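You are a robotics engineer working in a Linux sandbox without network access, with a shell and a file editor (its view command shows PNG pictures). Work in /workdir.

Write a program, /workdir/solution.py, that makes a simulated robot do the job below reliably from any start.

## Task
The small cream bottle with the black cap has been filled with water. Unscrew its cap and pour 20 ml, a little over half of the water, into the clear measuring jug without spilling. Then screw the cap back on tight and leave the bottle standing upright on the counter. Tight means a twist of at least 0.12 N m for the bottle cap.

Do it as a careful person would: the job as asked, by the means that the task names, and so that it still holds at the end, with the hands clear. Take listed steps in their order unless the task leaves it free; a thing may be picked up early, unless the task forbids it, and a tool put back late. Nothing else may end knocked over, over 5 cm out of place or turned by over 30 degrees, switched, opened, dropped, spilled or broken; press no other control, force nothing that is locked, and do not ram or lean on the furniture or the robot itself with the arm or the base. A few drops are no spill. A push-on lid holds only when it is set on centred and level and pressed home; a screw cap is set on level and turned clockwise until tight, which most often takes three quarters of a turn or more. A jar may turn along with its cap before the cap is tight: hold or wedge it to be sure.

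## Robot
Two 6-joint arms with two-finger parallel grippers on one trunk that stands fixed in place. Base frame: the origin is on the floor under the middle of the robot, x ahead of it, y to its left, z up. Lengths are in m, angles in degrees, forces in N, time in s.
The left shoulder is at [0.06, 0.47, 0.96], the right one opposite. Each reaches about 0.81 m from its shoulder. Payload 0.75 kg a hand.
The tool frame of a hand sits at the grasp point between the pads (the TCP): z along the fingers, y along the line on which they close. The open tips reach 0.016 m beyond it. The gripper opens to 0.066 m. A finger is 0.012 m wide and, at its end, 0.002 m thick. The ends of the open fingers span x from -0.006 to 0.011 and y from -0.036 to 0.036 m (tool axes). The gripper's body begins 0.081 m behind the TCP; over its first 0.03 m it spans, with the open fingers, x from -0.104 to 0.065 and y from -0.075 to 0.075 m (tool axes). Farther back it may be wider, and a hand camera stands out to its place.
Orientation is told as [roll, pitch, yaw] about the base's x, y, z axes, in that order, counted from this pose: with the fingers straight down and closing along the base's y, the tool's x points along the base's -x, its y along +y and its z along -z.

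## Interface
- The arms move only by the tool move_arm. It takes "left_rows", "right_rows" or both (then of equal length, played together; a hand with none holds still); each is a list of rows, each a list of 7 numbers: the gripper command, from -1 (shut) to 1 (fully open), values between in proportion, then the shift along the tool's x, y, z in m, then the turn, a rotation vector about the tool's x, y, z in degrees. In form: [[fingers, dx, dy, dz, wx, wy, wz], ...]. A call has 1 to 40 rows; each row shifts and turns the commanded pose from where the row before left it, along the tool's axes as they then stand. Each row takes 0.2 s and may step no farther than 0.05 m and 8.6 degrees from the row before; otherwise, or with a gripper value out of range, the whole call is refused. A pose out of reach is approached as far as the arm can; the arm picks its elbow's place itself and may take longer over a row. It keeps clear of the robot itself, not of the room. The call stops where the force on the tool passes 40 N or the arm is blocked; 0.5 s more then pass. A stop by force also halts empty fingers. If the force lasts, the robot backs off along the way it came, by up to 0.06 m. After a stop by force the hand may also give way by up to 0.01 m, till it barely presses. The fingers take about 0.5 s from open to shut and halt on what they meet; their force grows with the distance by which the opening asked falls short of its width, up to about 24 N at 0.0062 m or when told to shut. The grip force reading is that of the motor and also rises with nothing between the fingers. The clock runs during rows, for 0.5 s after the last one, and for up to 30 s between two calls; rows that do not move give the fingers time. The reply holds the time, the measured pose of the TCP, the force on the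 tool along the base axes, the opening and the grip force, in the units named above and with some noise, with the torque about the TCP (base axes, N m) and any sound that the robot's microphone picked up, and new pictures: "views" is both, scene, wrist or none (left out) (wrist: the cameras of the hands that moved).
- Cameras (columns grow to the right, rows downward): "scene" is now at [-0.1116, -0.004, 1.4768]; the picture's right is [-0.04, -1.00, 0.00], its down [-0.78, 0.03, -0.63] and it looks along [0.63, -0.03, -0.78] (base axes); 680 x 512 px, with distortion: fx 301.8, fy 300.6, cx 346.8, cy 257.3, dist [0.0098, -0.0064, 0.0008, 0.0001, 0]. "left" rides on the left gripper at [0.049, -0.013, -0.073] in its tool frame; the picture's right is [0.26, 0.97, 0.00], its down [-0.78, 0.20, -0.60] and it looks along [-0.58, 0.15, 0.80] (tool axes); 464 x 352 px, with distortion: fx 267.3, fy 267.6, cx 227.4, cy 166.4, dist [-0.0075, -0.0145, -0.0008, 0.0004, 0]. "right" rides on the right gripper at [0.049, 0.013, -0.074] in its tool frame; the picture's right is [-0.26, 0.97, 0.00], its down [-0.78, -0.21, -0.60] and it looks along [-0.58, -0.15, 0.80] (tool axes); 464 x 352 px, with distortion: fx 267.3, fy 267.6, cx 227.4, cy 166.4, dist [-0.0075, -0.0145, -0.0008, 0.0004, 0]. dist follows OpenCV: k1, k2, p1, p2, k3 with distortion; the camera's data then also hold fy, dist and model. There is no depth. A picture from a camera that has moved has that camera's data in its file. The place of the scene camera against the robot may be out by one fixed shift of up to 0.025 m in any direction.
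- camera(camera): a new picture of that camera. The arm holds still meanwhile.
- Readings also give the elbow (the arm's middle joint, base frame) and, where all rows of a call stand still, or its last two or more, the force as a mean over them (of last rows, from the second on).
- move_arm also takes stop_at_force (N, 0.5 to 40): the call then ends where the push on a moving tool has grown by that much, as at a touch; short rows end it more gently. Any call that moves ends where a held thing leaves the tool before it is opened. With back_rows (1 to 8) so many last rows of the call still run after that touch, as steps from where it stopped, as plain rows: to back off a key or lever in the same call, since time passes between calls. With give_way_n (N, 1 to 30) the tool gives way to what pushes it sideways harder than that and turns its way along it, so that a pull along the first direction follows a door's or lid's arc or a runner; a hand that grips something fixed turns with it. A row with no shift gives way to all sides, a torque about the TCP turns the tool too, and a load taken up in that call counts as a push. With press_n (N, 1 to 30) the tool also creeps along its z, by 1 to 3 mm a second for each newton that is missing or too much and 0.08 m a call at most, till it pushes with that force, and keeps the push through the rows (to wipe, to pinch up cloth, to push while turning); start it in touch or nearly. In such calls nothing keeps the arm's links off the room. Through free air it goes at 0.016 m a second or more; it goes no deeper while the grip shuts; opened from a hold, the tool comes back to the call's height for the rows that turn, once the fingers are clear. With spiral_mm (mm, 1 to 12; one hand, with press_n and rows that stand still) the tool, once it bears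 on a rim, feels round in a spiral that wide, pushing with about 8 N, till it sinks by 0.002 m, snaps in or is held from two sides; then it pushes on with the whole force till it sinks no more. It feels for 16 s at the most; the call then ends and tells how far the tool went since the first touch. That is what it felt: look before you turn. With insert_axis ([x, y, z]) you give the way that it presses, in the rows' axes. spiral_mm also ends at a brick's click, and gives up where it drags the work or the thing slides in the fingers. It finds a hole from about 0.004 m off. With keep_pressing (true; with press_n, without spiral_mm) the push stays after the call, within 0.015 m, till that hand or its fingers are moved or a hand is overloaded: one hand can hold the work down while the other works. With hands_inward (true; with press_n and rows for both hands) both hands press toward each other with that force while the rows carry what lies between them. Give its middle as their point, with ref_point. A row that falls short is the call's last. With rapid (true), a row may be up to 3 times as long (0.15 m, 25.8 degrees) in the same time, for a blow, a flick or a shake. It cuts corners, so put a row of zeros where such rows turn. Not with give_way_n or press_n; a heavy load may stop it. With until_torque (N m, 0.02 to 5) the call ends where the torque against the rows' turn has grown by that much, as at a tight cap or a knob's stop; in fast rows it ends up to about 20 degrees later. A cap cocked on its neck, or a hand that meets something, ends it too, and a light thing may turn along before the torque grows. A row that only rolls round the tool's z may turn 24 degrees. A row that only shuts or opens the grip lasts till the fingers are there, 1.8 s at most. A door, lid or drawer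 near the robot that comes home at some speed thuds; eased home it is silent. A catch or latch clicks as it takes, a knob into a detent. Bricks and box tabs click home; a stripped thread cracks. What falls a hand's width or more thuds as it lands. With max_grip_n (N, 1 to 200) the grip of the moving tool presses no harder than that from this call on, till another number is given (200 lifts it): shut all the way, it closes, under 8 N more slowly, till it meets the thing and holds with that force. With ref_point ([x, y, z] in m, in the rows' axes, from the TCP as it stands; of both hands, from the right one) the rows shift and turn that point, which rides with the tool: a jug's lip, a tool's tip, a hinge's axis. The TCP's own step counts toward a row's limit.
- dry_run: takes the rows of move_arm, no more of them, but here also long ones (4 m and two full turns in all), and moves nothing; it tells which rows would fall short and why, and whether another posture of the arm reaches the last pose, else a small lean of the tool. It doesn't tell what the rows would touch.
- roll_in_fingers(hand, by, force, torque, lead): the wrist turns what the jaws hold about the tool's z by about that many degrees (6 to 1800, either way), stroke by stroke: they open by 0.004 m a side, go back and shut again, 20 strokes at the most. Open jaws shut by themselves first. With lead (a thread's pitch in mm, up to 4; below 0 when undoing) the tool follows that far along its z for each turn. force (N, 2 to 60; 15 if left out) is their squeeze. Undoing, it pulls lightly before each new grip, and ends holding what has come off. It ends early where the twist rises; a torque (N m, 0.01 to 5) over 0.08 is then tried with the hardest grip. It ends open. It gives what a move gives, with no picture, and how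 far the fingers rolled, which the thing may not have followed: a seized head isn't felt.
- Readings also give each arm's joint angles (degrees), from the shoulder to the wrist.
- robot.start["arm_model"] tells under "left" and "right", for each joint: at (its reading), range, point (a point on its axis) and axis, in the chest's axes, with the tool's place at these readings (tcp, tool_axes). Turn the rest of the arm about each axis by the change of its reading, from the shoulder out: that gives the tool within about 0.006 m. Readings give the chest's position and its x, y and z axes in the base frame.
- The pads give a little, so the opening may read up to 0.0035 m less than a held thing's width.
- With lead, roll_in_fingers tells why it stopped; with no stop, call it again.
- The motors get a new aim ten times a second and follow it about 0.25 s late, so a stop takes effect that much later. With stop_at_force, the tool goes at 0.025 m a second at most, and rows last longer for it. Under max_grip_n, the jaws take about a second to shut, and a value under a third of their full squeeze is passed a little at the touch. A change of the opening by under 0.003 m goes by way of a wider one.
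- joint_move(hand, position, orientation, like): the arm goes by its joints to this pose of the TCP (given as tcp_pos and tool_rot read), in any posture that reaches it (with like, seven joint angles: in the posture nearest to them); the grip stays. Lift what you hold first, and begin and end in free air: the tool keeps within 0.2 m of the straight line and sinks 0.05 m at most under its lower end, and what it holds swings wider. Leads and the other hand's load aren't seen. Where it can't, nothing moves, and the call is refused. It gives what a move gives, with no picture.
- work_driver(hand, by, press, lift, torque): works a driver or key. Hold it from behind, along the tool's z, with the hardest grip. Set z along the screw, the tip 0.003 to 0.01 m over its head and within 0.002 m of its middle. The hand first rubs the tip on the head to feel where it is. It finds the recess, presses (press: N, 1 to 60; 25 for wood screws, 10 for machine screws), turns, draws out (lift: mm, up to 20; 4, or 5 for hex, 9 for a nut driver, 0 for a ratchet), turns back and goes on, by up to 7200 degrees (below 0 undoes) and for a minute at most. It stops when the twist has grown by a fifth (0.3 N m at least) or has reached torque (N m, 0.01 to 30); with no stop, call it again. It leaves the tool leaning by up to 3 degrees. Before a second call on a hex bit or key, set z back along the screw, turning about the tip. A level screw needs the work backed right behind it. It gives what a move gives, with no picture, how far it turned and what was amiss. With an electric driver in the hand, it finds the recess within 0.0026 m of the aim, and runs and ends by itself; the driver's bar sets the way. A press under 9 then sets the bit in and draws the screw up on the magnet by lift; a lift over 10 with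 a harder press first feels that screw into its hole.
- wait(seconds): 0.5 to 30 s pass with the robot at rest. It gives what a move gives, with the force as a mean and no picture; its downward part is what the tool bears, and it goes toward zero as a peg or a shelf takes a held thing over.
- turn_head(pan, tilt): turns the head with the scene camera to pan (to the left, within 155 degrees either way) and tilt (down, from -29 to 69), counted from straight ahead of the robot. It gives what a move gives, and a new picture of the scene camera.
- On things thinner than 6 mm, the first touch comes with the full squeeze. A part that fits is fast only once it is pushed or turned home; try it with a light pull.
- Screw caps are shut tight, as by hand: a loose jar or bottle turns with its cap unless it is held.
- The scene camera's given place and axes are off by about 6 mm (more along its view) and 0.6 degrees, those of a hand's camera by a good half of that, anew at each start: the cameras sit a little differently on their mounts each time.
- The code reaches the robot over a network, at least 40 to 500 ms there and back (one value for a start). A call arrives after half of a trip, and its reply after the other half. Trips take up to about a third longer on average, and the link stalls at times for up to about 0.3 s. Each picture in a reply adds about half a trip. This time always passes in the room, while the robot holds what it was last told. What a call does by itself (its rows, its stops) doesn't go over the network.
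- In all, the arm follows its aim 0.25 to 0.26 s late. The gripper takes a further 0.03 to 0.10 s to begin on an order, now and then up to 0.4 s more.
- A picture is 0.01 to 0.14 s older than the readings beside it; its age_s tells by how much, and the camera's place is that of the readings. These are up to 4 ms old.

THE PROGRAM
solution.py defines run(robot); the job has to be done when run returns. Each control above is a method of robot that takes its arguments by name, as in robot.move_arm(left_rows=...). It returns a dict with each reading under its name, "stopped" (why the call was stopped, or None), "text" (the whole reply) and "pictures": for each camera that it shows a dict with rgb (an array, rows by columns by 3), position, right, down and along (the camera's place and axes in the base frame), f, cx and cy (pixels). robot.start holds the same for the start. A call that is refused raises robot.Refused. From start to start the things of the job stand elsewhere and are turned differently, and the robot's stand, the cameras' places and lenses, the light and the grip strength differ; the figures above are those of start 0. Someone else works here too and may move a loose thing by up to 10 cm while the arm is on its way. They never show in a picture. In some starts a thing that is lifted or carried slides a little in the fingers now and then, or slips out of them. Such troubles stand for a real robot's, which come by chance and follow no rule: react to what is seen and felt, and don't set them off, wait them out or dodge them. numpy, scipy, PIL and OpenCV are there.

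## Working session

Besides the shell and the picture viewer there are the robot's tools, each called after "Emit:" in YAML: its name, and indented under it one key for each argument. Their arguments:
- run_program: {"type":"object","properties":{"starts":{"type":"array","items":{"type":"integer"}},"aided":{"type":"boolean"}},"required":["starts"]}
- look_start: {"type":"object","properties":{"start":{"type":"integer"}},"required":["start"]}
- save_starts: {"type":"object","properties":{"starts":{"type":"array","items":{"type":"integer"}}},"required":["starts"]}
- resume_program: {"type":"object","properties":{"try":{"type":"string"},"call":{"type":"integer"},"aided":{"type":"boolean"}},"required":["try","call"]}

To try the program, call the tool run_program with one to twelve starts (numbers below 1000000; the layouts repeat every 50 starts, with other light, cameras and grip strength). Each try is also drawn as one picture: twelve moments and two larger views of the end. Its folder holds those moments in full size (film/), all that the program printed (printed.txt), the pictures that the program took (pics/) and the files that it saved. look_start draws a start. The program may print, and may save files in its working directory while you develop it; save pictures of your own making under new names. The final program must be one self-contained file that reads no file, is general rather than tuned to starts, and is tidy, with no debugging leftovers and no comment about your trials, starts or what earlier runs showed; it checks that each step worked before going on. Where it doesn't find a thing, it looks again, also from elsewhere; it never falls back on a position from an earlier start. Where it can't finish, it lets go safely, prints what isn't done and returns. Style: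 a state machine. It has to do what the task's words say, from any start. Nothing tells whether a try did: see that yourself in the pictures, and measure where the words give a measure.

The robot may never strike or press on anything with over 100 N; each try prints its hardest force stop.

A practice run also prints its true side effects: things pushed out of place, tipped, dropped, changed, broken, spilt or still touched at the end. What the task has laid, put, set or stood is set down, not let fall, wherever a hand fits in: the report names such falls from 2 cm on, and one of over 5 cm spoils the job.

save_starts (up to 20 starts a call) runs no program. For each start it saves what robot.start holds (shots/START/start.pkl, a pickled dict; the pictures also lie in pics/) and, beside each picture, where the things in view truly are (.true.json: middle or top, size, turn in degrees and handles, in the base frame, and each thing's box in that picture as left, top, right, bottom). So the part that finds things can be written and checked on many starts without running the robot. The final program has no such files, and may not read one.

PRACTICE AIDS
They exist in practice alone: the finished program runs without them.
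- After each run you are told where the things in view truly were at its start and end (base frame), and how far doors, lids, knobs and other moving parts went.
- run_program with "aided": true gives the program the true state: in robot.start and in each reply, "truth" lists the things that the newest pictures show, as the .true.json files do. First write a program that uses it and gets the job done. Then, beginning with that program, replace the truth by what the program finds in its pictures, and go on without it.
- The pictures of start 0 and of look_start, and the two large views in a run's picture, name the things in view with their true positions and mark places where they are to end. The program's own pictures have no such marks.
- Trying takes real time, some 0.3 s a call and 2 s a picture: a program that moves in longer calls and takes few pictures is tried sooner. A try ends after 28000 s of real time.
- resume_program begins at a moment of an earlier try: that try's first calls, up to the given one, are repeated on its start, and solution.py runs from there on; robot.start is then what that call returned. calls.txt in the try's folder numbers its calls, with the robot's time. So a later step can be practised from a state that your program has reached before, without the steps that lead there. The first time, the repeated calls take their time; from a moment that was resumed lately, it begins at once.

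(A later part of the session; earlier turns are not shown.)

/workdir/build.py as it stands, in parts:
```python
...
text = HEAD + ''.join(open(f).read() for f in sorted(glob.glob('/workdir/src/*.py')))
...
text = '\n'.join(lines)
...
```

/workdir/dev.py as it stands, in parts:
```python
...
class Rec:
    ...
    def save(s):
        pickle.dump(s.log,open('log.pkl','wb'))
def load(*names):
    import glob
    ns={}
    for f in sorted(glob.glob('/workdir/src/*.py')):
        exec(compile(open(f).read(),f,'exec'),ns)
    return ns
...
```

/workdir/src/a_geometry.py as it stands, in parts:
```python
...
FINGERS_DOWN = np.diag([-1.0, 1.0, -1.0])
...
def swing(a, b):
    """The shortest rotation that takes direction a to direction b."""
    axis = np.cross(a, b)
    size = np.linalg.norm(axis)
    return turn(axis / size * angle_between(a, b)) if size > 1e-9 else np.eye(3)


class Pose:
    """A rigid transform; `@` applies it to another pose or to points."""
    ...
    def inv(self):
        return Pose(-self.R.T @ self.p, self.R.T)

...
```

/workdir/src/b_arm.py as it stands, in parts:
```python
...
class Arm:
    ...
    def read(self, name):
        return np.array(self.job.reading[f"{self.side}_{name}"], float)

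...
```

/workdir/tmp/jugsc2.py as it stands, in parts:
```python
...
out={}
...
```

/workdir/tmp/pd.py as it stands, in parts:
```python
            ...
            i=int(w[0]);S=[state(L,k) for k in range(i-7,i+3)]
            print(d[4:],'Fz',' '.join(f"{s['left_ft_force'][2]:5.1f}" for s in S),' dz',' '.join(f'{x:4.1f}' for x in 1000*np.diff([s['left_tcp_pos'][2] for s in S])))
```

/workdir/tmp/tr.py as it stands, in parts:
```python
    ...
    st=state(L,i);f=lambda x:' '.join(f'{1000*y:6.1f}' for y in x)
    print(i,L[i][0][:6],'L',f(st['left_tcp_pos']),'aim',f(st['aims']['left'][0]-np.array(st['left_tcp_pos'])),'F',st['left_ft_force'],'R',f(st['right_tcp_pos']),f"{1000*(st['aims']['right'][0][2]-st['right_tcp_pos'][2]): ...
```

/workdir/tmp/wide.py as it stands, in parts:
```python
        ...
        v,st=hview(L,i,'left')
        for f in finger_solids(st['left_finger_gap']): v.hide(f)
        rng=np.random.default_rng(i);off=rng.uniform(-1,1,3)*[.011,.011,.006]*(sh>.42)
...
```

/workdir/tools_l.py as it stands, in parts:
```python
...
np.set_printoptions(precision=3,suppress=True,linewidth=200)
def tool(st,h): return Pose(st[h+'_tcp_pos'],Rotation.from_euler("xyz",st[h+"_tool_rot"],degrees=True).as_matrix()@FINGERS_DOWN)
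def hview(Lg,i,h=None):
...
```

```bash
cd /workdir && sed -n '1010,1406p' solution.py
```

```text
        view = self.scene(*HEAD_POSES[0])
        counter = counter_colour(view)

        def drawback(foot):
            bare = bare_share(view, foot + circles([(10, 0), (30, 0), (50, 0)], 16), counter)
            crowded = max(0, 0.2 - np.linalg.norm(foot - self.jug))
            return np.linalg.norm((foot - self.found.p)[:2]) + (1 - bare) + 5 * crowded

        for foot in sorted(grid((0.12, 0.015), (0.16, 0.02), (0, 1)) + [0.39, 0.18, COUNTER], key=drawback):
            if self.left.reaches(self.cap_grasp(Pose(foot + (BOTTLE_HEIGHT + 0.08) * Z), self.lean)):
                return foot
        raise Setback("there is no place for the bottle")

    # Motions that several states share

    def close_in(self, cap, backs, lean=0, yaw=0):
        """Bring the open left fingers round the cap, looking at each distance; gives the cap's pose."""
        self.left.fingers(0.05)
        for back in backs:
            aim = cap if self.right.holds else levelled(cap)
            self.left.go(self.cap_grasp(aim, lean, yaw) @ Pose([0, 0, -back]), 0.001 + max(back, 0) / 25)
            cap = self.see_cap(levelled(cap), np.clip(0.006 + 0.4 * back, 0.006, 0.02))
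        self.cap_in_hand, self.lean = self.left.pose.inv @ cap, lean
        return cap

    def centre_on_cap(self, *backs):
        self.left.roll_to(0)
        self.cap = self.close_in(levelled(self.cap), backs)

    def grip(self, arm):
        arm.fingers(0)
        if not 0.016 < arm.gap < (0.027 if arm is self.left else 0.034):
            arm.fingers(0.05)
            raise Setback(f"the {arm.side} hand missed its grip")

    def let_go(self, arm, back=0.0):
        arm.rest()
        arm.fingers(0.05 if arm is self.left else 0.066)
        if back:
            arm.back_off(back)

    def rise(self):
        """Take the left hand up from the counter."""
        if self.left.pose.p[2] < CARRY_HEIGHT - 0.03:
            self.left.sweep(self.high_over(self.left.pose), 0.025)

    def lower(self, height):
        """Lower what the left hand holds, of this height, on a bare spot till the counter bears it."""
        hand, grasp = self.left, self.cap_grasp(Pose(self.choose_spot() + height * Z), self.lean)
        hand.sweep(self.high_over(grasp), 0.025)
        hand.sweep(grasp.shifted(0.07 * Z), 0.02)
        hand.go(grasp.shifted(0.045 * Z), 0.003, 0.01)
        hand.line(hand.aim.shifted(-0.02 * Z), 0.005)
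        heights, pushes = [np.inf, hand.pose.p[2]], []
        for _ in range(16):
            hand.line(hand.aim.shifted(-0.004 * Z), 0.002)
            heights.append(hand.pose.p[2])
            pushes.append(hand.read("ft_force")[2])
            if heights[-3] - heights[-1] < 0.0025 or pushes[-1] > np.median(pushes) + 12:
                return
        raise Setback("the counter was not felt")

    def tip(self, tilt):
        """Tip the bottle and right it at once: a short gush doses more evenly than a stream left to run dry."""
        right = self.right
        right.roll_to(-BRIM_TILT, 6)
        down = np.linspace(0, tilt - BRIM_TILT, int((tilt - BRIM_TILT) / 2) + 2)[1:]
        angles = [*down, down[-1], *np.arange(down[-1] - 3, 0, -4), 0]
        right.play([right.aim @ Pose(R=turn(-angle * Z)) for angle in angles])
        right.roll_to(0, 6)
        self.call("wait", seconds=1.5)

    def twist_after(self, by):
        """Roll the left hand on clockwise; gives the twist that it then exerts."""
        self.left.roll_to(self.left.twist + by, 4)
        return -self.left.read("torque") @ self.left.pose.axis

    # States

    def prepare(self):
        """Raise both hands and calibrate their cameras."""
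        for arm in (self.left, self.right):
            arm.jump(arm.raised)
            arm.calibrate()
        self.right.jump(self.right.parking)
        self.right.calibrate()
        return "survey"

    def survey(self):
        """Find the jug and the bottle, which may have fallen over."""
        if not self.see_jug(HEAD_POSES):
            raise Setback("the jug was not found")
        for pan, tilt in HEAD_POSES:
            view = self.scene(pan, tilt)
            for guess in (find_standing_bottle(view), find_fallen_bottle(view)):
                cap = guess and self.look_closer(guess)
                if cap:
                    self.found, self.standing = cap, stands(cap)
                    return "withdraw" if self.standing and self.closure == "tight" else "pick_up"
        raise Setback("the bottle was not found")

    def pick_up(self):
        """Grip the cap with the left hand and lift the bottle."""
        hand, cap = self.left, self.found
        self.see_jug(HEAD_POSES[:1])
        style = self.choose_style(levelled(cap))
        if style is None:
            raise Setback("the bottle is out of reach")
        self.found = self.close_in(cap, (0.07, 0.03, -CARRY_DEPTH if stands(cap) else 0), *style)
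        self.grip(hand)
        self.standing = False
        hand.line(hand.aim.shifted(0.05 * Z), 0.01)
        self.see_held_cap()
        return "carry"

    def carry(self):
        """Hold the bottle upright where both hands reach it."""
        goal = self.cap_grasp(Pose(HAND_OVER), self.lean, 0 if self.lean > 25 else SIDE_BY_SIDE)
        self.rise()
        self.left.sweep(goal, 0.025)
        self.left.settle(goal, 0.003)
        self.see_held_cap()
        if angle_between((self.left.pose @ self.cap_in_hand).axis, Z) > 10:
            raise Setback("the bottle hangs askew")
        return "hand_over"

    def hand_over(self):
        """Take the body with the right hand, so that its camera looks through the gap in the label."""
        left, right = self.left, self.right
        left_to_right = Pose()

        def bottle():
            return left_to_right @ left.pose @ self.cap_in_hand

        def body_grasp(back):
            plain = right.facing(bottle() @ BODY_GRIP, 90)
            return Pose(plain.p, swing(Z, bottle().axis) @ plain.R) @ Pose([0, 0, -back])

        shape = behind(shut_outline, BODY, *(self.cap_in_hand.inv @ finger for finger in finger_solids(left.gap)))
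        right.sweep(body_grasp(0.12))
        for back, reach in ((0.12, 0.04), (0.085, 0.005), (0.05, 0.003)):
            right.go(body_grasp(back), 0.003)
            pose, share = track(right.look(), shape, right.pose.inv @ bottle(), reach, 4)
            if share > 0.55:
                left_to_right = right.pose @ pose @ (left.pose @ self.cap_in_hand).inv
            elif back > 0.05:
                raise Setback("the right camera does not see the cap")
        if not self.lean:
            looks = []
            for twist in (135, 45, -45, -135):
                left.roll_to(twist)
                looks.append((right.look(), right.pose.inv @ bottle()))
            view, pose = looks[-1]
            twist = (left.twist + find_window(looks) - bearing(pose, view.pose.p) + 180) % 360 - 180
            left.roll_to(np.clip(twist, -170, 170))
        right.go(body_grasp(0), 0.0015, 0.01)
        self.bottle_in_hand = right.pose.inv @ bottle()
        self.grip(right)
        self.cap = left.pose @ self.cap_in_hand
        self.let_go(left, 0.04)
        return "regrip" if self.lean else "take_back" if self.closure == "tight" else "unscrew"

    def regrip(self):
        """Take the cap from straight above, so that the left hand can turn the bottle."""
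        cap = levelled(self.cap)
        self.left.shift(0.03 * Z)
        self.left.sweep(self.cap_grasp(cap, 0, SIDE_BY_SIDE) @ Pose([0, 0, -0.04]), 0.02)
        self.close_in(cap, (0.04, 0.02, -CARRY_DEPTH), 0, SIDE_BY_SIDE)
        self.grip(self.left)
        self.let_go(self.right, 0.12)
        self.see_held_cap()
        return "hand_over"

    def unscrew(self):
        """Turn the cap off in one stroke, lift it, and see that the neck has stayed behind."""
        left = self.left
        self.centre_on_cap(0.03, 0.015, 0, 0)
        self.seat, self.hold, self.held_at = left.pose, self.right.pose, self.right.pose @ self.bottle_in_hand
        left.roll_to(STROKE)
        self.grip(left)
        self.closure = "loose"
        left.roll_to(-STROKE, 10, -0.009)
        left.back_off(0.015, 0.004)
        left.roll_to(0)
        try:
            self.see_neck(self.cap, 0.008)
        except Setback:
            left.go(self.seat)
            raise
        self.closure = "open"
        left.back_off(0.025)
        self.see_bottle()
        return "set_cap_on" if self.pour_done else "go_to_jug"

    def go_to_jug(self):
        """Bring the bottle near the jug, and see with the head's camera where it truly is."""
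        left, right = self.left, self.right

        def see_mouth():
            ring = right.pose @ self.bottle_in_hand @ RING.mean(axis=0)
            seen = find_ring(self.scene(*HEAD_POSES[1]), ring)
            if seen is not None:
                self.hand_error = seen - ring
            return seen is not None

        left.sweep(left.facing(HAND_OVER + [-0.03, 0.2, 0.04], 0), 0.025)
        self.see_jug(HEAD_POSES[:2])
        right.sweep(self.pouring_pose().shifted(0.02 * Z), 0.025)
        self.look_about(see_mouth, "the head's camera does not see the bottle's mouth")
        return "measure"

    def measure(self):
        """Read the level in the upright bottle, and choose how far to tip it next."""
        self.look_about(self.see_bottle, "the water's level cannot be read")
        before, self.poured = self.poured, ML_PER_M * (self.full - self.level)
        missing = WANTED_ML - self.poured
        self.pour_done = missing < 0.5
        if self.pour_done:
            return "come_back"
        if self.tilt > LAST_TILT:
            raise Setback("the water does not run")
        self.deeper = np.clip((0.8 * missing - 0.25 * (self.poured - before)) / ML_PER_DEGREE, 0.2, TILT_STEP)
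        return "pour"

    def pour(self):
        """Make sure that the mouth comes over the jug, which may have been moved, and pour a little."""
        right = self.right
        for _ in range(4):
            goal = self.pouring_pose()
            if np.linalg.norm(goal.p - right.pose.p) > 0.04:
                right.sweep(goal, 0.025)
            if np.linalg.norm(goal.p - right.pose.p) > 0.01:
                right.go(goal, 0.004)
            self.look_about(lambda: self.see_jug(HEAD_POSES[:3]), "the jug was not found")
            if np.linalg.norm(self.pouring_pose().p - goal.p) < 0.01:
                break
        else:
            raise Setback("the jug does not stay in one place")
        if np.linalg.norm(goal.p - right.pose.p) > 0.01:
            right.sweep(goal, 0.025)
            right.settle(goal, 0.004)
        self.tilt += self.deeper
        self.tip(self.tilt)
        return "measure"

    def come_back(self):
        """Bring the bottle and the left hand back to where the cap came off."""
        left, right = self.left, self.right
        if self.closure == "open" and not left.holds:
            raise Setback("the cap has slipped from the fingers")
        right.sweep(self.hold, 0.025)
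        self.see_bottle()
        right.go(Pose(self.held_at.p - self.hold.R @ self.bottle_in_hand.p, self.hold.R), 0.001)
        left.sweep(self.seat @ Pose([0, 0, -0.05]), 0.025)
        return "set_cap_on" if self.closure == "open" else "take_back"

    def set_cap_on(self):
        """Line the cap up over the neck and lower it; if it lands on the rim, try a little to one side."""
        left, right, neck = self.left, self.right, self.cap

        def over(lift, aside=(0, 0)):
            return Pose(neck @ [0, 0, lift] - self.seat.R @ (self.cap_in_hand.p - [*aside, 0]), self.seat.R)

        for lift, reach in ((0.045, 0.018), (0.03, 0.006)):
            left.go(over(lift), 0.001)
            neck = self.see_neck(Pose(neck.p, self.cap.R), reach)
        for aside in 0.001 * np.array([(0, 0), (0, 0), (1, 0), (-1, 0), (0, 1), (0, -1)]):
            for reach in (0.006, 0.002):
                left.go(over(0.018), 0.0007)
                neck = self.see_neck(Pose(neck.p, self.cap.R), reach)
            left.go(over(0.015, aside), 0.0005)
            apart = left.pose.p[2] - right.pose.p[2]
            left.settle(over(0.007, aside), 0.0012, 3)
            if left.pose.p[2] - right.pose.p[2] < apart - 0.005:
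                break
        else:
            raise Setback("the cap does not go over the neck")
        neck = self.see_neck(neck, 0.002)
        left.settle(over(0.001), 0.002, 2)
        self.cap = self.see_neck(neck, 0.002)
        return "screw_on"

    def screw_on(self):
        """The first, free part of the turn; a twist this early means that the cap sits askew."""
        left = self.left
        self.closure = "loose"
        left.roll_to(STROKE, 8, 0.004, until_torque=0.15)
        if left.twist < STROKE - 20:
            raise Setback("the cap jams on the neck")
        left.fingers(0.05)
        return "tighten"

    def tighten(self):
        """Turn the cap on in small steps till the twist has grown well past what is asked."""
        left = self.left
        self.centre_on_cap(0, 0)
        left.roll_to(-STROKE)
        free = np.mean([self.twist_after(3) for _ in range(6)])
        self.grip(left)
        felt = [0, 0]
        while left.twist < STROKE and np.mean(felt[-3:]) < TIGHT_TWIST and felt[-1] < TIGHT_TWIST + 0.07:
            lately = np.mean(felt[-2:])
            felt.append(self.twist_after(10 if lately < 0.08 else 3 if lately < 0.15 else 2) - free)
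        if left.twist >= STROKE and np.mean(felt[-8:]) < 0.16:
            raise Setback("the cap does not take the thread")
        self.closure = "tight"
        self.let_go(left)
        return "take_back"

    def take_back(self):
        """Take the bottle from the right hand with a fresh grip of the left."""
        self.centre_on_cap(0.02, 0, -CARRY_DEPTH)
        self.grip(self.left)
        self.let_go(self.right, 0.12)
        self.right.sweep(self.right.parking)
        self.see_held_cap()
        return "put_down"

    def put_down(self):
        """Stand the bottle on the counter; the hand rises only if the cap is clear of both fingers."""
        hand = self.left
        self.lower(BOTTLE_HEIGHT)
        cap = hand.pose @ self.cap_in_hand
        self.let_go(hand)
        cap = self.see_cap(levelled(cap), 0.014)
        if abs((hand.pose.inv @ cap).p[1]) > 0.01:
            self.grip(hand)
            hand.line(hand.aim.shifted(0.05 * Z), 0.01)
            raise Setback("the cap clings to a finger")
        hand.line(hand.aim.shifted(0.06 * Z), 0.012)
        self.see_cap(levelled(cap), 0.008)
        self.standing = True
        return "withdraw"

    def withdraw(self):
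        self.rise()
        self.left.sweep(self.left.raised)
        return "done"

    def give_up_cap(self):
        """Where the cap cannot be put back, lay it on the counter; the open bottle is then stood beside it."""
        if self.left.holds:
            self.left.sweep(self.left.raised, 0.025)
            if self.right.holds:
                self.right.sweep(self.right.parking, 0.025)
            self.lower(CAP_HEIGHT)
            self.left.nudge(self.left.pose.shifted(0.003 * Z))
        self.let_go(self.left, 0.05)
        self.rise()
        self.closure = "bare"
        return "come_back" if self.right.holds else "withdraw"

    def recover(self):
        """Clear the hands that hold nothing, and choose how to go on from what the others hold."""
        left, right = self.left, self.right
        self.call("wait", seconds=1)
        if self.closure == "open":
            right.roll_to(0, 5)
            left.back_off(0.03)
            ways = [way for way, possible in (("go_to_jug", right.holds and not self.pour_done),
                                              ("come_back", right.holds and left.holds),
                                              ("give_up_cap", True)) if possible]
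        elif right.holds:
            self.let_go(left, 0.04)
            ways = {"shut": ["regrip", "take_back"], "loose": ["unscrew", "tighten"],
                    "tight": ["take_back"], "bare": ["come_back"]}[self.closure]
        else:
            if np.linalg.norm(right.pose.p - right.parking.p) > 0.05:
                self.let_go(right, 0.08)
                right.sweep(right.parking)
            if left.holds:
                ways = ["put_down"] if self.closure == "bare" else ["carry", "put_down"]
            else:
                self.let_go(left, 0.04)
                self.rise()
                left.sweep(left.raised)
                ways = [] if self.closure == "bare" else ["survey"]
        way = next((way for way in ways if self.tries[way] < TRIES), "done")
        self.tries[way] += 1
        return way

    def report(self):
        undone = [what for what, done in (("pouring 20 ml", self.pour_done),
                                          ("screwing the cap on tight", self.closure == "tight"),
                                          ("standing the bottle on the counter", self.standing)) if not done]
        print(f"Not done: {', '.join(undone)}." if undone else f"Done; about {self.poured:.0f} ml were poured.")


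def run(robot):
    job, state, setbacks = Job(robot), "prepare", 0
    while state != "done" and setbacks < MOST_SETBACKS:
        try:
            state = getattr(job, state)()
        except Setback as setback:
            print(f"Setback in {state}: {setback}.")
            state, setbacks = "recover", setbacks + 1
    job.report()
```

View /workdir/runs/047_start78/film.png

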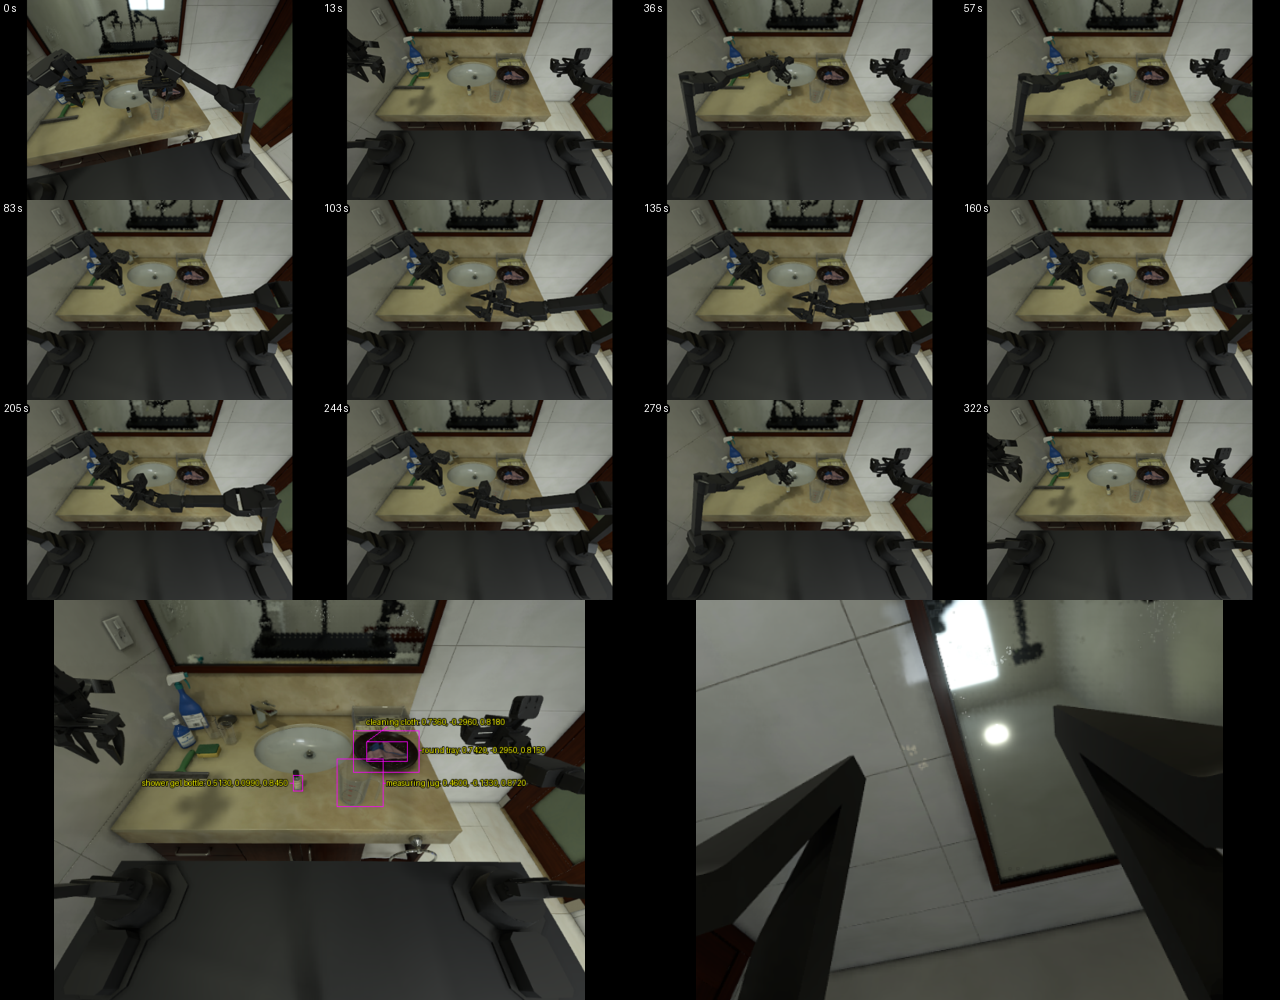

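```bash
cd /workdir && ls runs/047_start78 runs/047_start78/pics && head -80 runs/047_start78/calls.txt | cut -c1-200; ls -d runs/*start78
```

```text
runs/047_start78:
calls.txt
film
film.png
pics
printed.txt
solution.py

runs/047_start78/pics:
000_left.json
000_left.png
000_right.json
000_right.png
000_scene.json
000_scene.png
002_left.json
002_left.png
005_right.json
005_right.png
007_right.json
007_right.png
009_scene.json
009_scene.png
010_scene.json
010_scene.png
013_left.json
013_left.png
014_scene.json
014_scene.png
020_left.json
020_left.png
025_left.json
025_left.png
035_left.json
035_left.png
039_left.json
039_left.png
046_left.json
046_left.png
051_right.json
051_right.png
056_right.json
056_right.png
067_left.json
067_left.png
072_right.json
072_right.png
076_right.json
076_right.png
086_left.json
086_left.png
091_right.json
091_right.png
095_right.json
095_right.png
105_left.json
105_left.png
110_right.json
110_right.png
115_right.json
115_right.png
119_right.json
119_right.png
138_left.json
138_left.png
141_right.json
141_right.png
145_right.json
145_right.png
152_scene.json
152_scene.png
153_scene.json
153_scene.png
176_left.json
176_left.png
179_left.json
179_left.png
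1 2.0 s joint_move
2 2.6 s camera
3 5.7 s joint_move
4 6.1 s camera
5 10.6 s joint_move
6 11.1 s camera
7 13.3 s turn_head
8 16.7 s turn_head
9 24.8 s move_arm
10 25.3 s camera
11 29.5 s turn_head
12 32.7 s move_arm
13 35.7 s move_arm
14 37.3 s move_arm
15 39.1 s move_arm
16 39.5 s camera
17 42.6 s move_arm
18 44.5 s move_arm
19 46.0 s move_arm
20 46.5 s camera
21 49.6 s move_arm
22 51.3 s move_arm
23 53.2 s move_arm
24 54.7 s move_arm
25 56.3 s move_arm
26 57.9 s move_arm
27 59.4 s move_arm
28 60.0 s camera
29 62.0 s move_arm
30 65.0 s move_arm
31 65.5 s camera
32 69.0 s move_arm
33 72.6 s move_arm
34 74.2 s move_arm
35 75.8 s move_arm
36 76.3 s camera
37 82.5 s move_arm
38 84.9 s move_arm
39 86.5 s move_arm
40 87.0 s camera
41 90.7 s move_arm
42 92.5 s move_arm
43 94.1 s move_arm
44 94.6 s camera
45 96.8 s wait
46 98.5 s move_arm
47 99.8 s move_arm
48 103.0 s move_arm
49 108.2 s move_arm
50 109.8 s move_arm
51 111.4 s move_arm
52 111.8 s camera
53 117.8 s move_arm
54 119.4 s move_arm
55 120.9 s move_arm
56 121.3 s camera
57 124.1 s move_arm
58 125.6 s move_arm
59 126.1 s camera
60 128.3 s wait
61 130.0 s move_arm
62 131.4 s move_arm
63 134.6 s move_arm
64 139.6 s move_arm
65 141.4 s move_arm
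66 143.1 s move_arm
67 143.5 s camera
68 149.6 s move_arm
69 151.1 s move_arm
70 152.7 s move_arm
71 153.2 s camera
72 155.8 s move_arm
73 157.4 s move_arm
74 159.0 s move_arm
75 159.5 s camera
76 161.7 s wait
77 163.2 s move_arm
78 164.6 s move_arm
79 167.8 s move_arm
80 173.0 s move_arm
runs/038_start78
runs/047_start78
```

```bash
cd /workdir && ./py -c "
from PIL import Image, ImageDraw
import glob
d='runs/047_start78/pics/'
names=['005_right','007_right','046_left','051_right','056_right','072_right','076_right','091_right','095_right','110_right','115_right','119_right']
im=Image.new('RGB',(464*4,352*3))
for i,n in enumerate(names):
    a=Image.open(d+n+'.png').convert('RGB'); ImageDraw.Draw(a).text((5,5),n,fill=(255,255,0))
    im.paste(a,(464*(i%4),352*(i//4)))
im.save('tmp/s78.png')
"; cat runs/038_start78/out.txt | head -60
```

```text
6 == survey t 10.2 ([0.508 0.092 0.845] 0 -67)
7 jug [0.466 -0.106 0.800] -0.01852
10 bottle [509.8 106.3 892.7][0.000 0.000 1.000] [508.2 87.3 894.8][0.038 0.061 0.997]
10 == pick_up t 22.3 ([0.508 0.092 0.845] 0 -67)
11 jug [0.466 -0.106 0.800] -0.01852
11 style (20 0)
16 cap [1.4 -0.8 73.2][-0.361 0.081 -0.929] 0.9889
20 cap [-1.4 3.8 30.0][-0.330 0.074 -0.941] 1
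27 cap [-2.3 3.3 -5.9][-0.317 0.071 -0.946] 0.9889
28 gap 0.0223
30 cap [-2.7 0.7 -6.1][-0.322 0.029 -0.946] 1
30 == carry t 59.3 ([0.506 0.093 0.877] 3 -66)
34 cap [-2.7 0.6 -6.2][-0.329 0.026 -0.944] 0.9592
34 == hand_over t 68.5 ([0.294 0.194 1.078] 4 -126)
38 side [-54.0 -45.9 126.4][-0.998 0.026 -0.061] 0.92
42 side [-52.1 3.2 81.4][-1.000 0.008 0.014] 1
46 side [-54.7 3.1 50.1][-1.000 0.020 0.004] 0.96
51 gap 0.0271
54 == regrip t 108.1 ([0.297 0.192 1.078] 3 -126)
60 cap [-4.0 -1.4 50.1][-0.030 -0.006 -1.000] 0.7889
64 cap [2.0 0.5 21.1][0.023 0.011 -1.000] 0.7778
68 cap [1.9 1.1 -5.3][0.010 -0.008 -1.000] 0.7333
69 gap 0.0222
73 cap [1.8 -0.0 -4.6][0.027 -0.010 -1.000] 1
73 == hand_over t 138.8 ([0.297 0.191 1.079] 4 -126)
77 side [-54.0 -47.3 125.0][-0.997 0.024 -0.076] 0.8909
81 side [-51.9 2.8 84.2][-0.998 0.026 0.051] 1
85 side [-55.9 3.6 47.0][-1.000 -0.013 -0.021] 1
93 window 125.9
99 gap 0.0266
102 == unscrew t 194.1 ([0.298 0.188 1.077] 4 158)
109 cap [-0.4 -0.1 32.7][-0.002 0.004 -1.000] 0.7667
112 cap [-0.6 2.0 16.2][-0.036 0.024 -0.999] 0.8333
115 cap [-0.058 0.795 0.437][0.023 -0.012 -1.000] 0.8
122 cap [0.708 0.237 1.412][-0.028 0.008 -1.000] 0.8222
124 gap 0.0224
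128 own [-2.000 0.214 1.070][-0.023 0.006 -1.000]
128 neck [-1.3 -1.4 -27.1][0.010 -0.009 1.000] 0.8281
130 level 60.4 0.3048 [-54.1 0.1 -3.0][-1.000 0.018 -0.015] 0.8636 0.0266
130 == go_to_jug t 249.4 ([0.299 0.188 1.079] 3 157)
133 no jug
135 hand error [-17.9 39.3 0.0]
135 == measure t 266.2 ([0.480 -0.120 1.066] 1 127)
136 level 60.8 0.5723 [-54.1 0.2 -3.1][-1.000 0.023 -0.021] 0.6512 0.0266
136 poured -0.2534
136 == pour t 266.2 ([0.480 -0.120 1.066] 1 127)
138 jug [0.466 -0.106 0.800] -0.01852
140 tilt 79.0 t 280.9 ([0.493 -0.162 1.049] 61 118)
142 == measure t 287.4 ([0.495 -0.166 1.052] 1 123)
143 level 60 0.4465 [-54.2 -0.0 -3.1][-0.999 0.018 -0.031] 0.6739 0.0266
143 poured 0.2534
143 == pour t 287.4 ([0.495 -0.166 1.052] 1 123)
144 jug [0.466 -0.106 0.800] -0.01852
146 tilt 83.5 t 299.7 ([0.492 -0.162 1.049] 61 117)
148 == measure t 306.2 ([0.495 -0.166 1.052] 2 123)
149 level 52.8 0.5097 [-53.9 0.1 -3.3][-0.999 0.021 -0.030] 0.7647 0.0266
149 poured 4.814
149 == pour t 306.2 ([0.495 -0.166 1.052] 2 123)
150 jug [0.466 -0.106 0.800] -0.01852
152 tilt 88.0 t 319.4 ([0.492 -0.163 1.051] 62 117)Traceback (most recent call last):
  File "<string>", line 1, in <module>
    import sys;sys.path.insert(0,'/workdir');exec(compile(open('-c').read(),'-c','exec'))
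                                                          ~~~~^^^^^^
FileNotFoundError: [Errno 2] No such file or directory: '-c'
```

View /workdir/tmp/s78.png

```text
The path /workdir/tmp/s78.png does not exist. Please provide a valid path.
```

```bash
cd /workdir && cat > tmp/mont.py <<'E'
import sys
from PIL import Image, ImageDraw
d=sys.argv[1]+'/pics/'
names=sys.argv[3:]
cols=4
im=Image.new('RGB',(464*cols,352*((len(names)+cols-1)//cols)))
for i,n in enumerate(names):
    a=Image.open(d+n+'.png').convert('RGB').resize((464,352)); ImageDraw.Draw(a).text((5,5),n,fill=(255,255,0))
    im.paste(a,(464*(i%cols),352*(i//cols)))
im.save(sys.argv[2])
E
./py tmp/mont.py runs/047_start78 tmp/s78.png 005_right 007_right 046_left 051_right 056_right 072_right 076_right 091_right 095_right 110_right 115_right 119_right; cat py; cat build.py; ls src; cat full.py; cat dev.py | head -80
```

```text
#!/bin/bash
cd /workdir; f=$1; shift; exec python -c "import sys;sys.path.insert(0,'/workdir');exec(compile(open('$f').read(),'$f','exec'))" "$@"
"""Concatenate src/*.py into one file without the development lines."""
import glob, re, sys, ast
HEAD = '''"""Open the small bottle, pour 20 ml into the jug, screw the cap on tight and stand the bottle on the counter.

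The left hand lifts the bottle by its cap and hands the body to the right hand, whose camera then reads the
water's level through the gap in the label. The left hand turns and keeps the cap while the right one pours.
"""

'''
text = HEAD + ''.join(open(f).read() for f in sorted(glob.glob('/workdir/src/*.py')))
lines = [l for l in text.split('\n')
         if not (re.match(r'\s*(self\.note|self\.say|job\.mark)\(', l) or l.endswith('# dev'))]
text = '\n'.join(lines)
ast.parse(text)
open(sys.argv[1] if len(sys.argv) > 1 else '/workdir/solution.py', 'w').write(text)
print(len(lines), 'lines; longest', max(map(len, lines)))
for i, l in enumerate(lines):
    if len(l) > 120: print(i + 1, len(l), l[:60])
a_geometry.py
b_arm.py
c_view.py
d_shapes.py
e_counter.py
g_job.py
import sys;sys.path.insert(0,'/workdir')
import exp,dev
@dev.recorded
def run(robot):
    exp.quiet()
    exp.NS['Job']=exp.Dev
    exp.NS['run'](robot)
import pickle,sys,os,time,traceback
import numpy as np
class Rec:
    def __init__(s,robot):
        s._r=robot;s.Refused=robot.Refused;s.start=robot.start;s.log=[('start',{},robot.start)]
    def __getattr__(s,n):
        f=getattr(s._r,n)
        def g(**k):
            r=f(**k);s.log.append((n,k,r));return r
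        return g
    def save(s):
        pickle.dump(s.log,open('log.pkl','wb'))
def load(*names):
    import glob
    ns={}
    for f in sorted(glob.glob('/workdir/src/*.py')):
        exec(compile(open(f).read(),f,'exec'),ns)
    return ns
def recorded(fn):
    def run(robot):
        r=Rec(robot)
        try: fn(r)
        except Exception: traceback.print_exc(file=sys.stdout)
        finally: r.save()
    return run
```

View /workdir/tmp/s78.png

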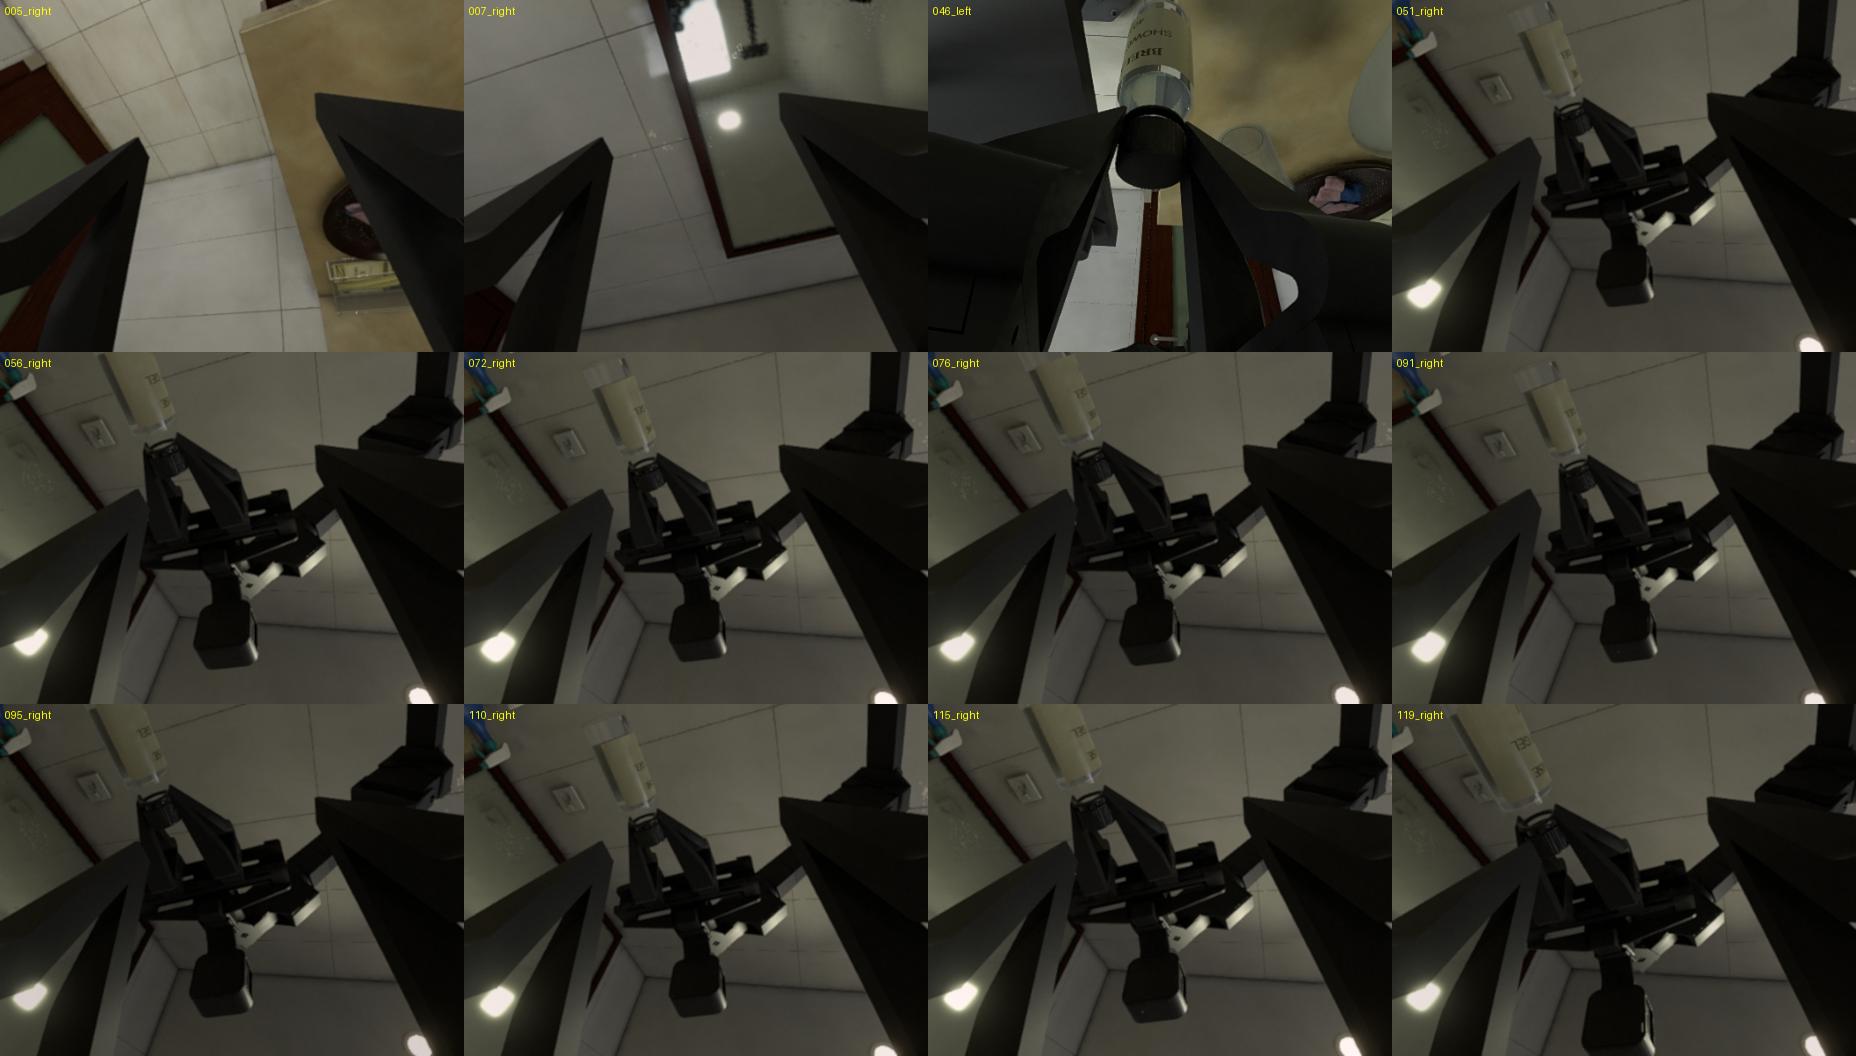

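```bash
cd /workdir && cat > tmp/side.py <<'E'
import glob,re,numpy as np
rows=[]
for f in sorted(glob.glob('runs/*/out.txt')):
    L=open(f).read().split('\n')
    for i,l in enumerate(L):
        if '== hand_over' in l:
            for m in L[i+1:i+3]:
                if ' side ' in m:
                    v=[float(x) for x in re.findall(r'-?\d+\.?\d*',m.split('side')[1])]
                    rows.append((f.split('/')[1],v)); break
            break
seen={}
for n,v in rows: seen[n.split('start')[1]]=(n,v)
A=np.array([v[:3] for n,v in seen.values()])
A=A-[-53,0,120]
print(len(A)); print('mean',A.mean(0),'sd',A.std(0),'min',A.min(0),'max',A.max(0))
for n,v in sorted(seen.values(),key=lambda r:-abs(r[1][1]))[:12]: print(n,v)
E
./py tmp/side.py; cat exp.py | head -120; grep -n "def hand_over" -A48 src/g_job.py
```

```text
66
mean [ 24.01060606   2.95909091 -55.80909091] sd [31.33136259 17.82323116 59.54808784] min [ -16.9  -45.9 -133.5] max [83.8 52.2 18.7]
028_start57 [-52.8, 52.2, 125.9, -0.997, 0.068, 0.033, 1.0]
038_start78 [-54.0, -45.9, 126.4, -0.998, 0.026, -0.061, 0.92]
028_start28 [-54.6, -44.6, 123.0, -0.995, 0.035, -0.096, 0.9077]
035_start55 [-57.8, 35.8, 124.2, -0.984, 0.154, -0.087, 0.9583]
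045_start102 [-64.4, 34.4, 115.2, -0.995, 0.098, -0.03, 0.9091]
035_start70 [-60.4, -31.8, 120.9, -0.999, -0.036, -0.028, 0.9792]
045_start109 [-56.7, -30.4, 124.2, -0.989, -0.15, -0.005, 1.0]
022_start24 [-19.4, 30.1, -13.5, 0.962]
028_start59 [-58.0, -26.2, 120.6, -0.99, -0.126, -0.068, 0.9714]
046_start52 [-58.8, 26.0, 117.8, -0.994, 0.082, -0.077, 0.9375]
028_start62 [-49.1, 25.9, 127.4, -0.998, 0.055, -0.023, 0.9744]
035_start29 [-48.0, -24.3, 115.9, -0.996, -0.069, -0.056, 0.9577]
import dev,pickle,sys
NS=dev.load();globals().update(NS)
np.set_printoptions(precision=4,suppress=True,linewidth=200)
KEEP=('aim','grip','sag','mount','mount_share')
def plain(x):
    if isinstance(x,Pose): return ('Pose',x.p.copy(),x.R.copy())
    if isinstance(x,np.ndarray): return x.copy()
    if isinstance(x,list): return [plain(y) for y in x]
    return x
def unplain(x):
    if isinstance(x,list): return [unplain(y) for y in x]
    return Pose(x[1],x[2]) if isinstance(x,tuple) and len(x)==3 and isinstance(x[0],str) and x[0]=='Pose' else x
def fmt(x):
    if isinstance(x,(float,np.floating)): return f'{x:.4g}'
    if isinstance(x,(list,tuple)): return '('+' '.join(fmt(y) for y in x)+')'
    if isinstance(x,np.ndarray): return '['+' '.join(f'{y:.1f}' if np.abs(x).max()>3 else f'{y:.3f}' for y in x.ravel())+']'
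    if isinstance(x,Pose): return fmt(x.p*1000)+fmt(x.axis)
    return str(x)
class Dev(Job):
    def call(s,n,**k):
        r=Job.call(s,n,**k)
        r['aims']={a.side:(a.aim.p,a.aim.R) for a in (s.left,s.right)}
        r['mounts']={a.side:(a.mount.p,a.mount.R) for a in (s.left,s.right)}
        if r['stopped']: print(len(s.robot.log)-1,n,'STOP',r['stopped'])
        w=[l for l in words(r) if not l.startswith(('time','taken','left joints','right joints','stopped'))]
        if w: print(len(s.robot.log)-1,'WORDS',w)
        return r
    def note(s,*w): print(len(s.robot.log)-1,*[fmt(x) for x in w])
    def mark(s,name):
        s.robot.log[-1][2]['job']=({k:plain(v) for k,v in vars(s).items() if k not in ('robot','reading','left','right') and not isinstance(v,View)},{a.side:{k:plain(getattr(a,k)) for k in KEEP} for a in (s.left,s.right)})
        s.say('== '+name)
    def truth(s): return {t['name']:t for t in s.reading.get('truth',[])}
    def say(s,tag,full=False):
        if not full: return print(len(s.robot.log)-1,tag,"t",s.reading["time"],*[fmt((np.array(t["centre"]),t.get("tilt"),t.get("yaw"))) for t in s.reading.get("truth",[]) if "shower" in t["name"]])
        print(len(s.robot.log)-1,tag,'t',s.reading['time'],*[f"{a.side[0]} {fmt(a.pose.p)} {a.gap}" for a in (s.left,s.right)],*[fmt((t['name'][:7],np.array(t['centre']),t.get('tilt'),t.get('yaw'))) for t in s.reading.get('truth',[]) if 'bottle' in t['name'] or 'jug' in t['name']])
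def resumed(robot,run,i,cls=Dev):
    Lg=pickle.load(open(f'/workdir/runs/{run}/log.pkl','rb'))
    st=dict(Lg[0][2])
    for n,k,r in Lg[1:i+1]: st.update(r)
    st.update({k:v for k,v in robot.start.items() if k.startswith(('left_','right_'))})
    robot.start=Lg[0][2];j=cls(robot);j.reading=st;robot.log[:]=Lg[:i+1]
    a,b=st['job']
    for k,v in a.items(): setattr(j,k,unplain(v))
    for A in (j.left,j.right):
        for k,v in b[A.side].items(): setattr(A,k,unplain(v))
    return j
def quiet(): sys.stdout=open('out.txt','w',buffering=1)
def words(r): return [l for l in r['text'].split('\n') if not l.startswith(('left_','right_','chest','head'))]
336:    def hand_over(self):
337-        """Take the body with the right hand, so that its camera looks through the gap in the label."""
338-        left, right = self.left, self.right
339-        left_to_right = Pose()
340-
341-        def bottle():
342-            return left_to_right @ left.pose @ self.cap_in_hand
343-
344-        def body_grasp(back):
345-            plain = right.facing(bottle() @ BODY_GRIP, 90)
346-            return Pose(plain.p, swing(Z, bottle().axis) @ plain.R) @ Pose([0, 0, -back])
347-
348-        shape = behind(shut_outline, BODY, *(self.cap_in_hand.inv @ finger for finger in finger_solids(left.gap)))
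349-        right.sweep(body_grasp(0.12))
350-        for back, reach in ((0.12, 0.04), (0.085, 0.005), (0.05, 0.003)):
351-            right.go(body_grasp(back), 0.003)
352-            pose, share = track(right.look(), shape, right.pose.inv @ bottle(), reach, 4)
353-            if share > 0.55:
354-                left_to_right = right.pose @ pose @ (left.pose @ self.cap_in_hand).inv
355-            elif back > 0.05:
356-                raise Setback("the right camera does not see the cap")
357-            self.note("side", pose, share)
358-        if not self.lean:
359-            looks = []
360-            for twist in (135, 45, -45, -135):
361-                left.roll_to(twist)
362-                looks.append((right.look(), right.pose.inv @ bottle()))
363-            view, pose = looks[-1]
364-            twist = (left.twist + find_window(looks) - bearing(pose, view.pose.p) + 180) % 360 - 180
365-            self.note("window", twist)
366-            left.roll_to(np.clip(twist, -170, 170))
367-        right.go(body_grasp(0), 0.0015, 0.01)
368-        self.bottle_in_hand = right.pose.inv @ bottle()
369-        self.grip(right)
370-        self.cap = left.pose @ self.cap_in_hand
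371-        self.let_go(left, 0.04)
372-        return "regrip" if self.lean else "take_back" if self.closure == "tight" else "unscrew"
373-
374-    def regrip(self):
375-        """Take the cap from straight above, so that the left hand can turn the bottle."""
376-        cap = levelled(self.cap)
377-        self.left.shift(0.03 * Z)
378-        self.left.sweep(self.cap_grasp(cap, 0, SIDE_BY_SIDE) @ Pose([0, 0, -0.04]), 0.02)
379-        self.close_in(cap, (0.04, 0.02, -CARRY_DEPTH), 0, SIDE_BY_SIDE)
380-        self.grip(self.left)
381-        self.let_go(self.right, 0.12)
382-        self.see_held_cap()
383-        return "hand_over"
384-
```

```bash
cd /workdir && nproc && ls runs/*/log.pkl | wc -l && cat > tmp/ho_collect.py <<'E'
import glob,pickle,re,numpy as np
from exp import *
out=[]
for f in sorted(glob.glob('runs/0[2-4]*/log.pkl')):
    run=f.split('/')[1]
    if int(run[:3])<27: continue
    try: txt=open(f.replace('log.pkl','out.txt')).read().split('\n')
    except Exception: continue
    marks=[int(l.split()[0]) for l in txt if '== hand_over' in l]
    sides={int(l.split()[0]):[float(x) for x in re.findall(r'-?\d+\.?\d*',l.split('side')[1])] for l in txt if ' side ' in l}
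    if not marks: continue
    Lg=pickle.load(open(f,'rb'))
    for m in marks:
        if m>=len(Lg) or 'job' not in Lg[m][2]: continue
        job=Lg[m][2]['job'][0]
        ks=[i for i in range(m+1,min(len(Lg),m+25)) if Lg[i][0]=='camera' and Lg[i][1]['camera']=='right'][:3]
        if len(ks)<3 or not all(k in sides and len(sides[k])==7 for k in ks): continue
        looks=[]
        for k in ks:
            r=Lg[k][2]
            P={}
            for s in('left','right'):
                R=Rotation.from_euler('xyz',r[s+'_tool_rot'],degrees=True).as_matrix()@FINGERS_DOWN
                P[s]=(np.array(r[s+'_tcp_pos']),R)
            looks.append(dict(pic=r['pictures']['right'],mount=r['mounts']['right'],P=P,lgap=r['left_finger_gap'],rgap=r['right_finger_gap'],seen=sides[k]))
        out.append(dict(run=run,m=m,cih=job['cap_in_hand'][1:],lean=job['lean'],looks=looks))
pickle.dump(out,open('tmp/ho.pkl','wb')); print(len(out))
A=[];B=[];C=[]
for o in out:
    cih=Pose(*o['cih']); ltr=Pose(); row=[]
    for lk in o['looks']:
        L,R=Pose(*lk['P']['left']),Pose(*lk['P']['right'])
        g=R.inv@ltr@L@cih
        s=np.array(lk['seen'][:3])/1000
        row.append((s-g.p)*1000)
        ltr=R@Pose(s,swing(g.axis,np.array(lk['seen'][3:6]))@g.R)@(L@cih).inv
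    A.append(row[0]);B.append(row[1]);C.append(row[2])
for n,X_ in zip('123',(A,B,C)):
    X_=np.array(X_); print(n,'mean',X_.mean(0),'sd',X_.std(0),'min',X_.min(0),'max',X_.max(0))
print('shares',np.sort([[lk['seen'][6] for lk in o['looks']] for o in out],axis=0)[:10])
E
time ./py tmp/ho_collect.py
```

```text
2
194Traceback (most recent call last):
  File "<string>", line 1, in <module>
    import sys;sys.path.insert(0,'/workdir');exec(compile(open('tmp/ho_collect.py').read(),'tmp/ho_collect.py','exec'))
                                             ~~~~^^^^^^^^^^^^^^^^^^^^^^^^^^^^^^^^^^^^^^^^^^^^^^^^^^^^^^^^^^^^^^^^^^^^^^
  File "tmp/ho_collect.py", line 23, in <module>
    R=Rotation.from_euler('xyz',r[s+'_tool_rot'],degrees=True).as_matrix()@FINGERS_DOWN
                                ~^^^^^^^^^^^^^^^
KeyError: 'left_tool_rot'

real	0m2.614s
user	0m1.202s
sys	0m0.528s
```

```bash
cd /workdir && sed -i 's/^            r=Lg\[k\]\[2\]$/            r={}\n            for e in Lg[:k+1]: r.update(e[2])/' tmp/ho_collect.py && time ./py tmp/ho_collect.py
```

```text
Traceback (most recent call last):
  File "<string>", line 1, in <module>
    import sys;sys.path.insert(0,'/workdir');exec(compile(open('tmp/ho_collect.py').read(),'tmp/ho_collect.py','exec'))
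                                             ~~~~^^^^^^^^^^^^^^^^^^^^^^^^^^^^^^^^^^^^^^^^^^^^^^^^^^^^^^^^^^^^^^^^^^^^^^
  File "tmp/ho_collect.py", line 27, in <module>
    out.append(dict(run=run,m=m,cih=job['cap_in_hand'][1:],lean=job['lean'],looks=looks))
                                                                ~~~^^^^^^^^
KeyError: 'lean'

real	0m1.168s
user	0m1.112s
sys	0m0.253s
```

```bash
cd /workdir && sed -i "s/lean=job\['lean'\]/lean=job.get('lean')/" tmp/ho_collect.py && time ./py tmp/ho_collect.py
```

```text
99
1 mean [-4.1773  2.0207  2.7663] sd [ 8.5046 21.24   10.7423] min [-27.9519 -47.5488 -40.7102] max [42.4942 51.8578 41.1084]
2 mean [ 0.0378  0.2569 -1.0315] sd [1.9097 2.0843 1.6216] min [-7.9157 -6.0214 -5.1362] max [5.4049 6.9472 3.8949]
3 mean [ 0.1803 -0.0317 -0.5827] sd [1.6334 1.9061 1.1943] min [ -4.6694 -10.2349  -2.8644] max [9.907  4.4184 6.0758]
shares [[0.5532 0.     0.    ]
 [0.5862 0.     0.    ]
 [0.6623 0.1176 0.0769]
 [0.6667 0.2037 0.1667]
 [0.6812 0.3469 0.36  ]
 [0.6897 0.3902 0.3889]
 [0.7222 0.4872 0.4318]
 [0.8649 0.5882 0.4615]
 [0.8654 0.68   0.4828]
 [0.873  0.8148 0.5   ]]
real	0m12.949s
user	0m3.167s
sys	0m2.936s
```

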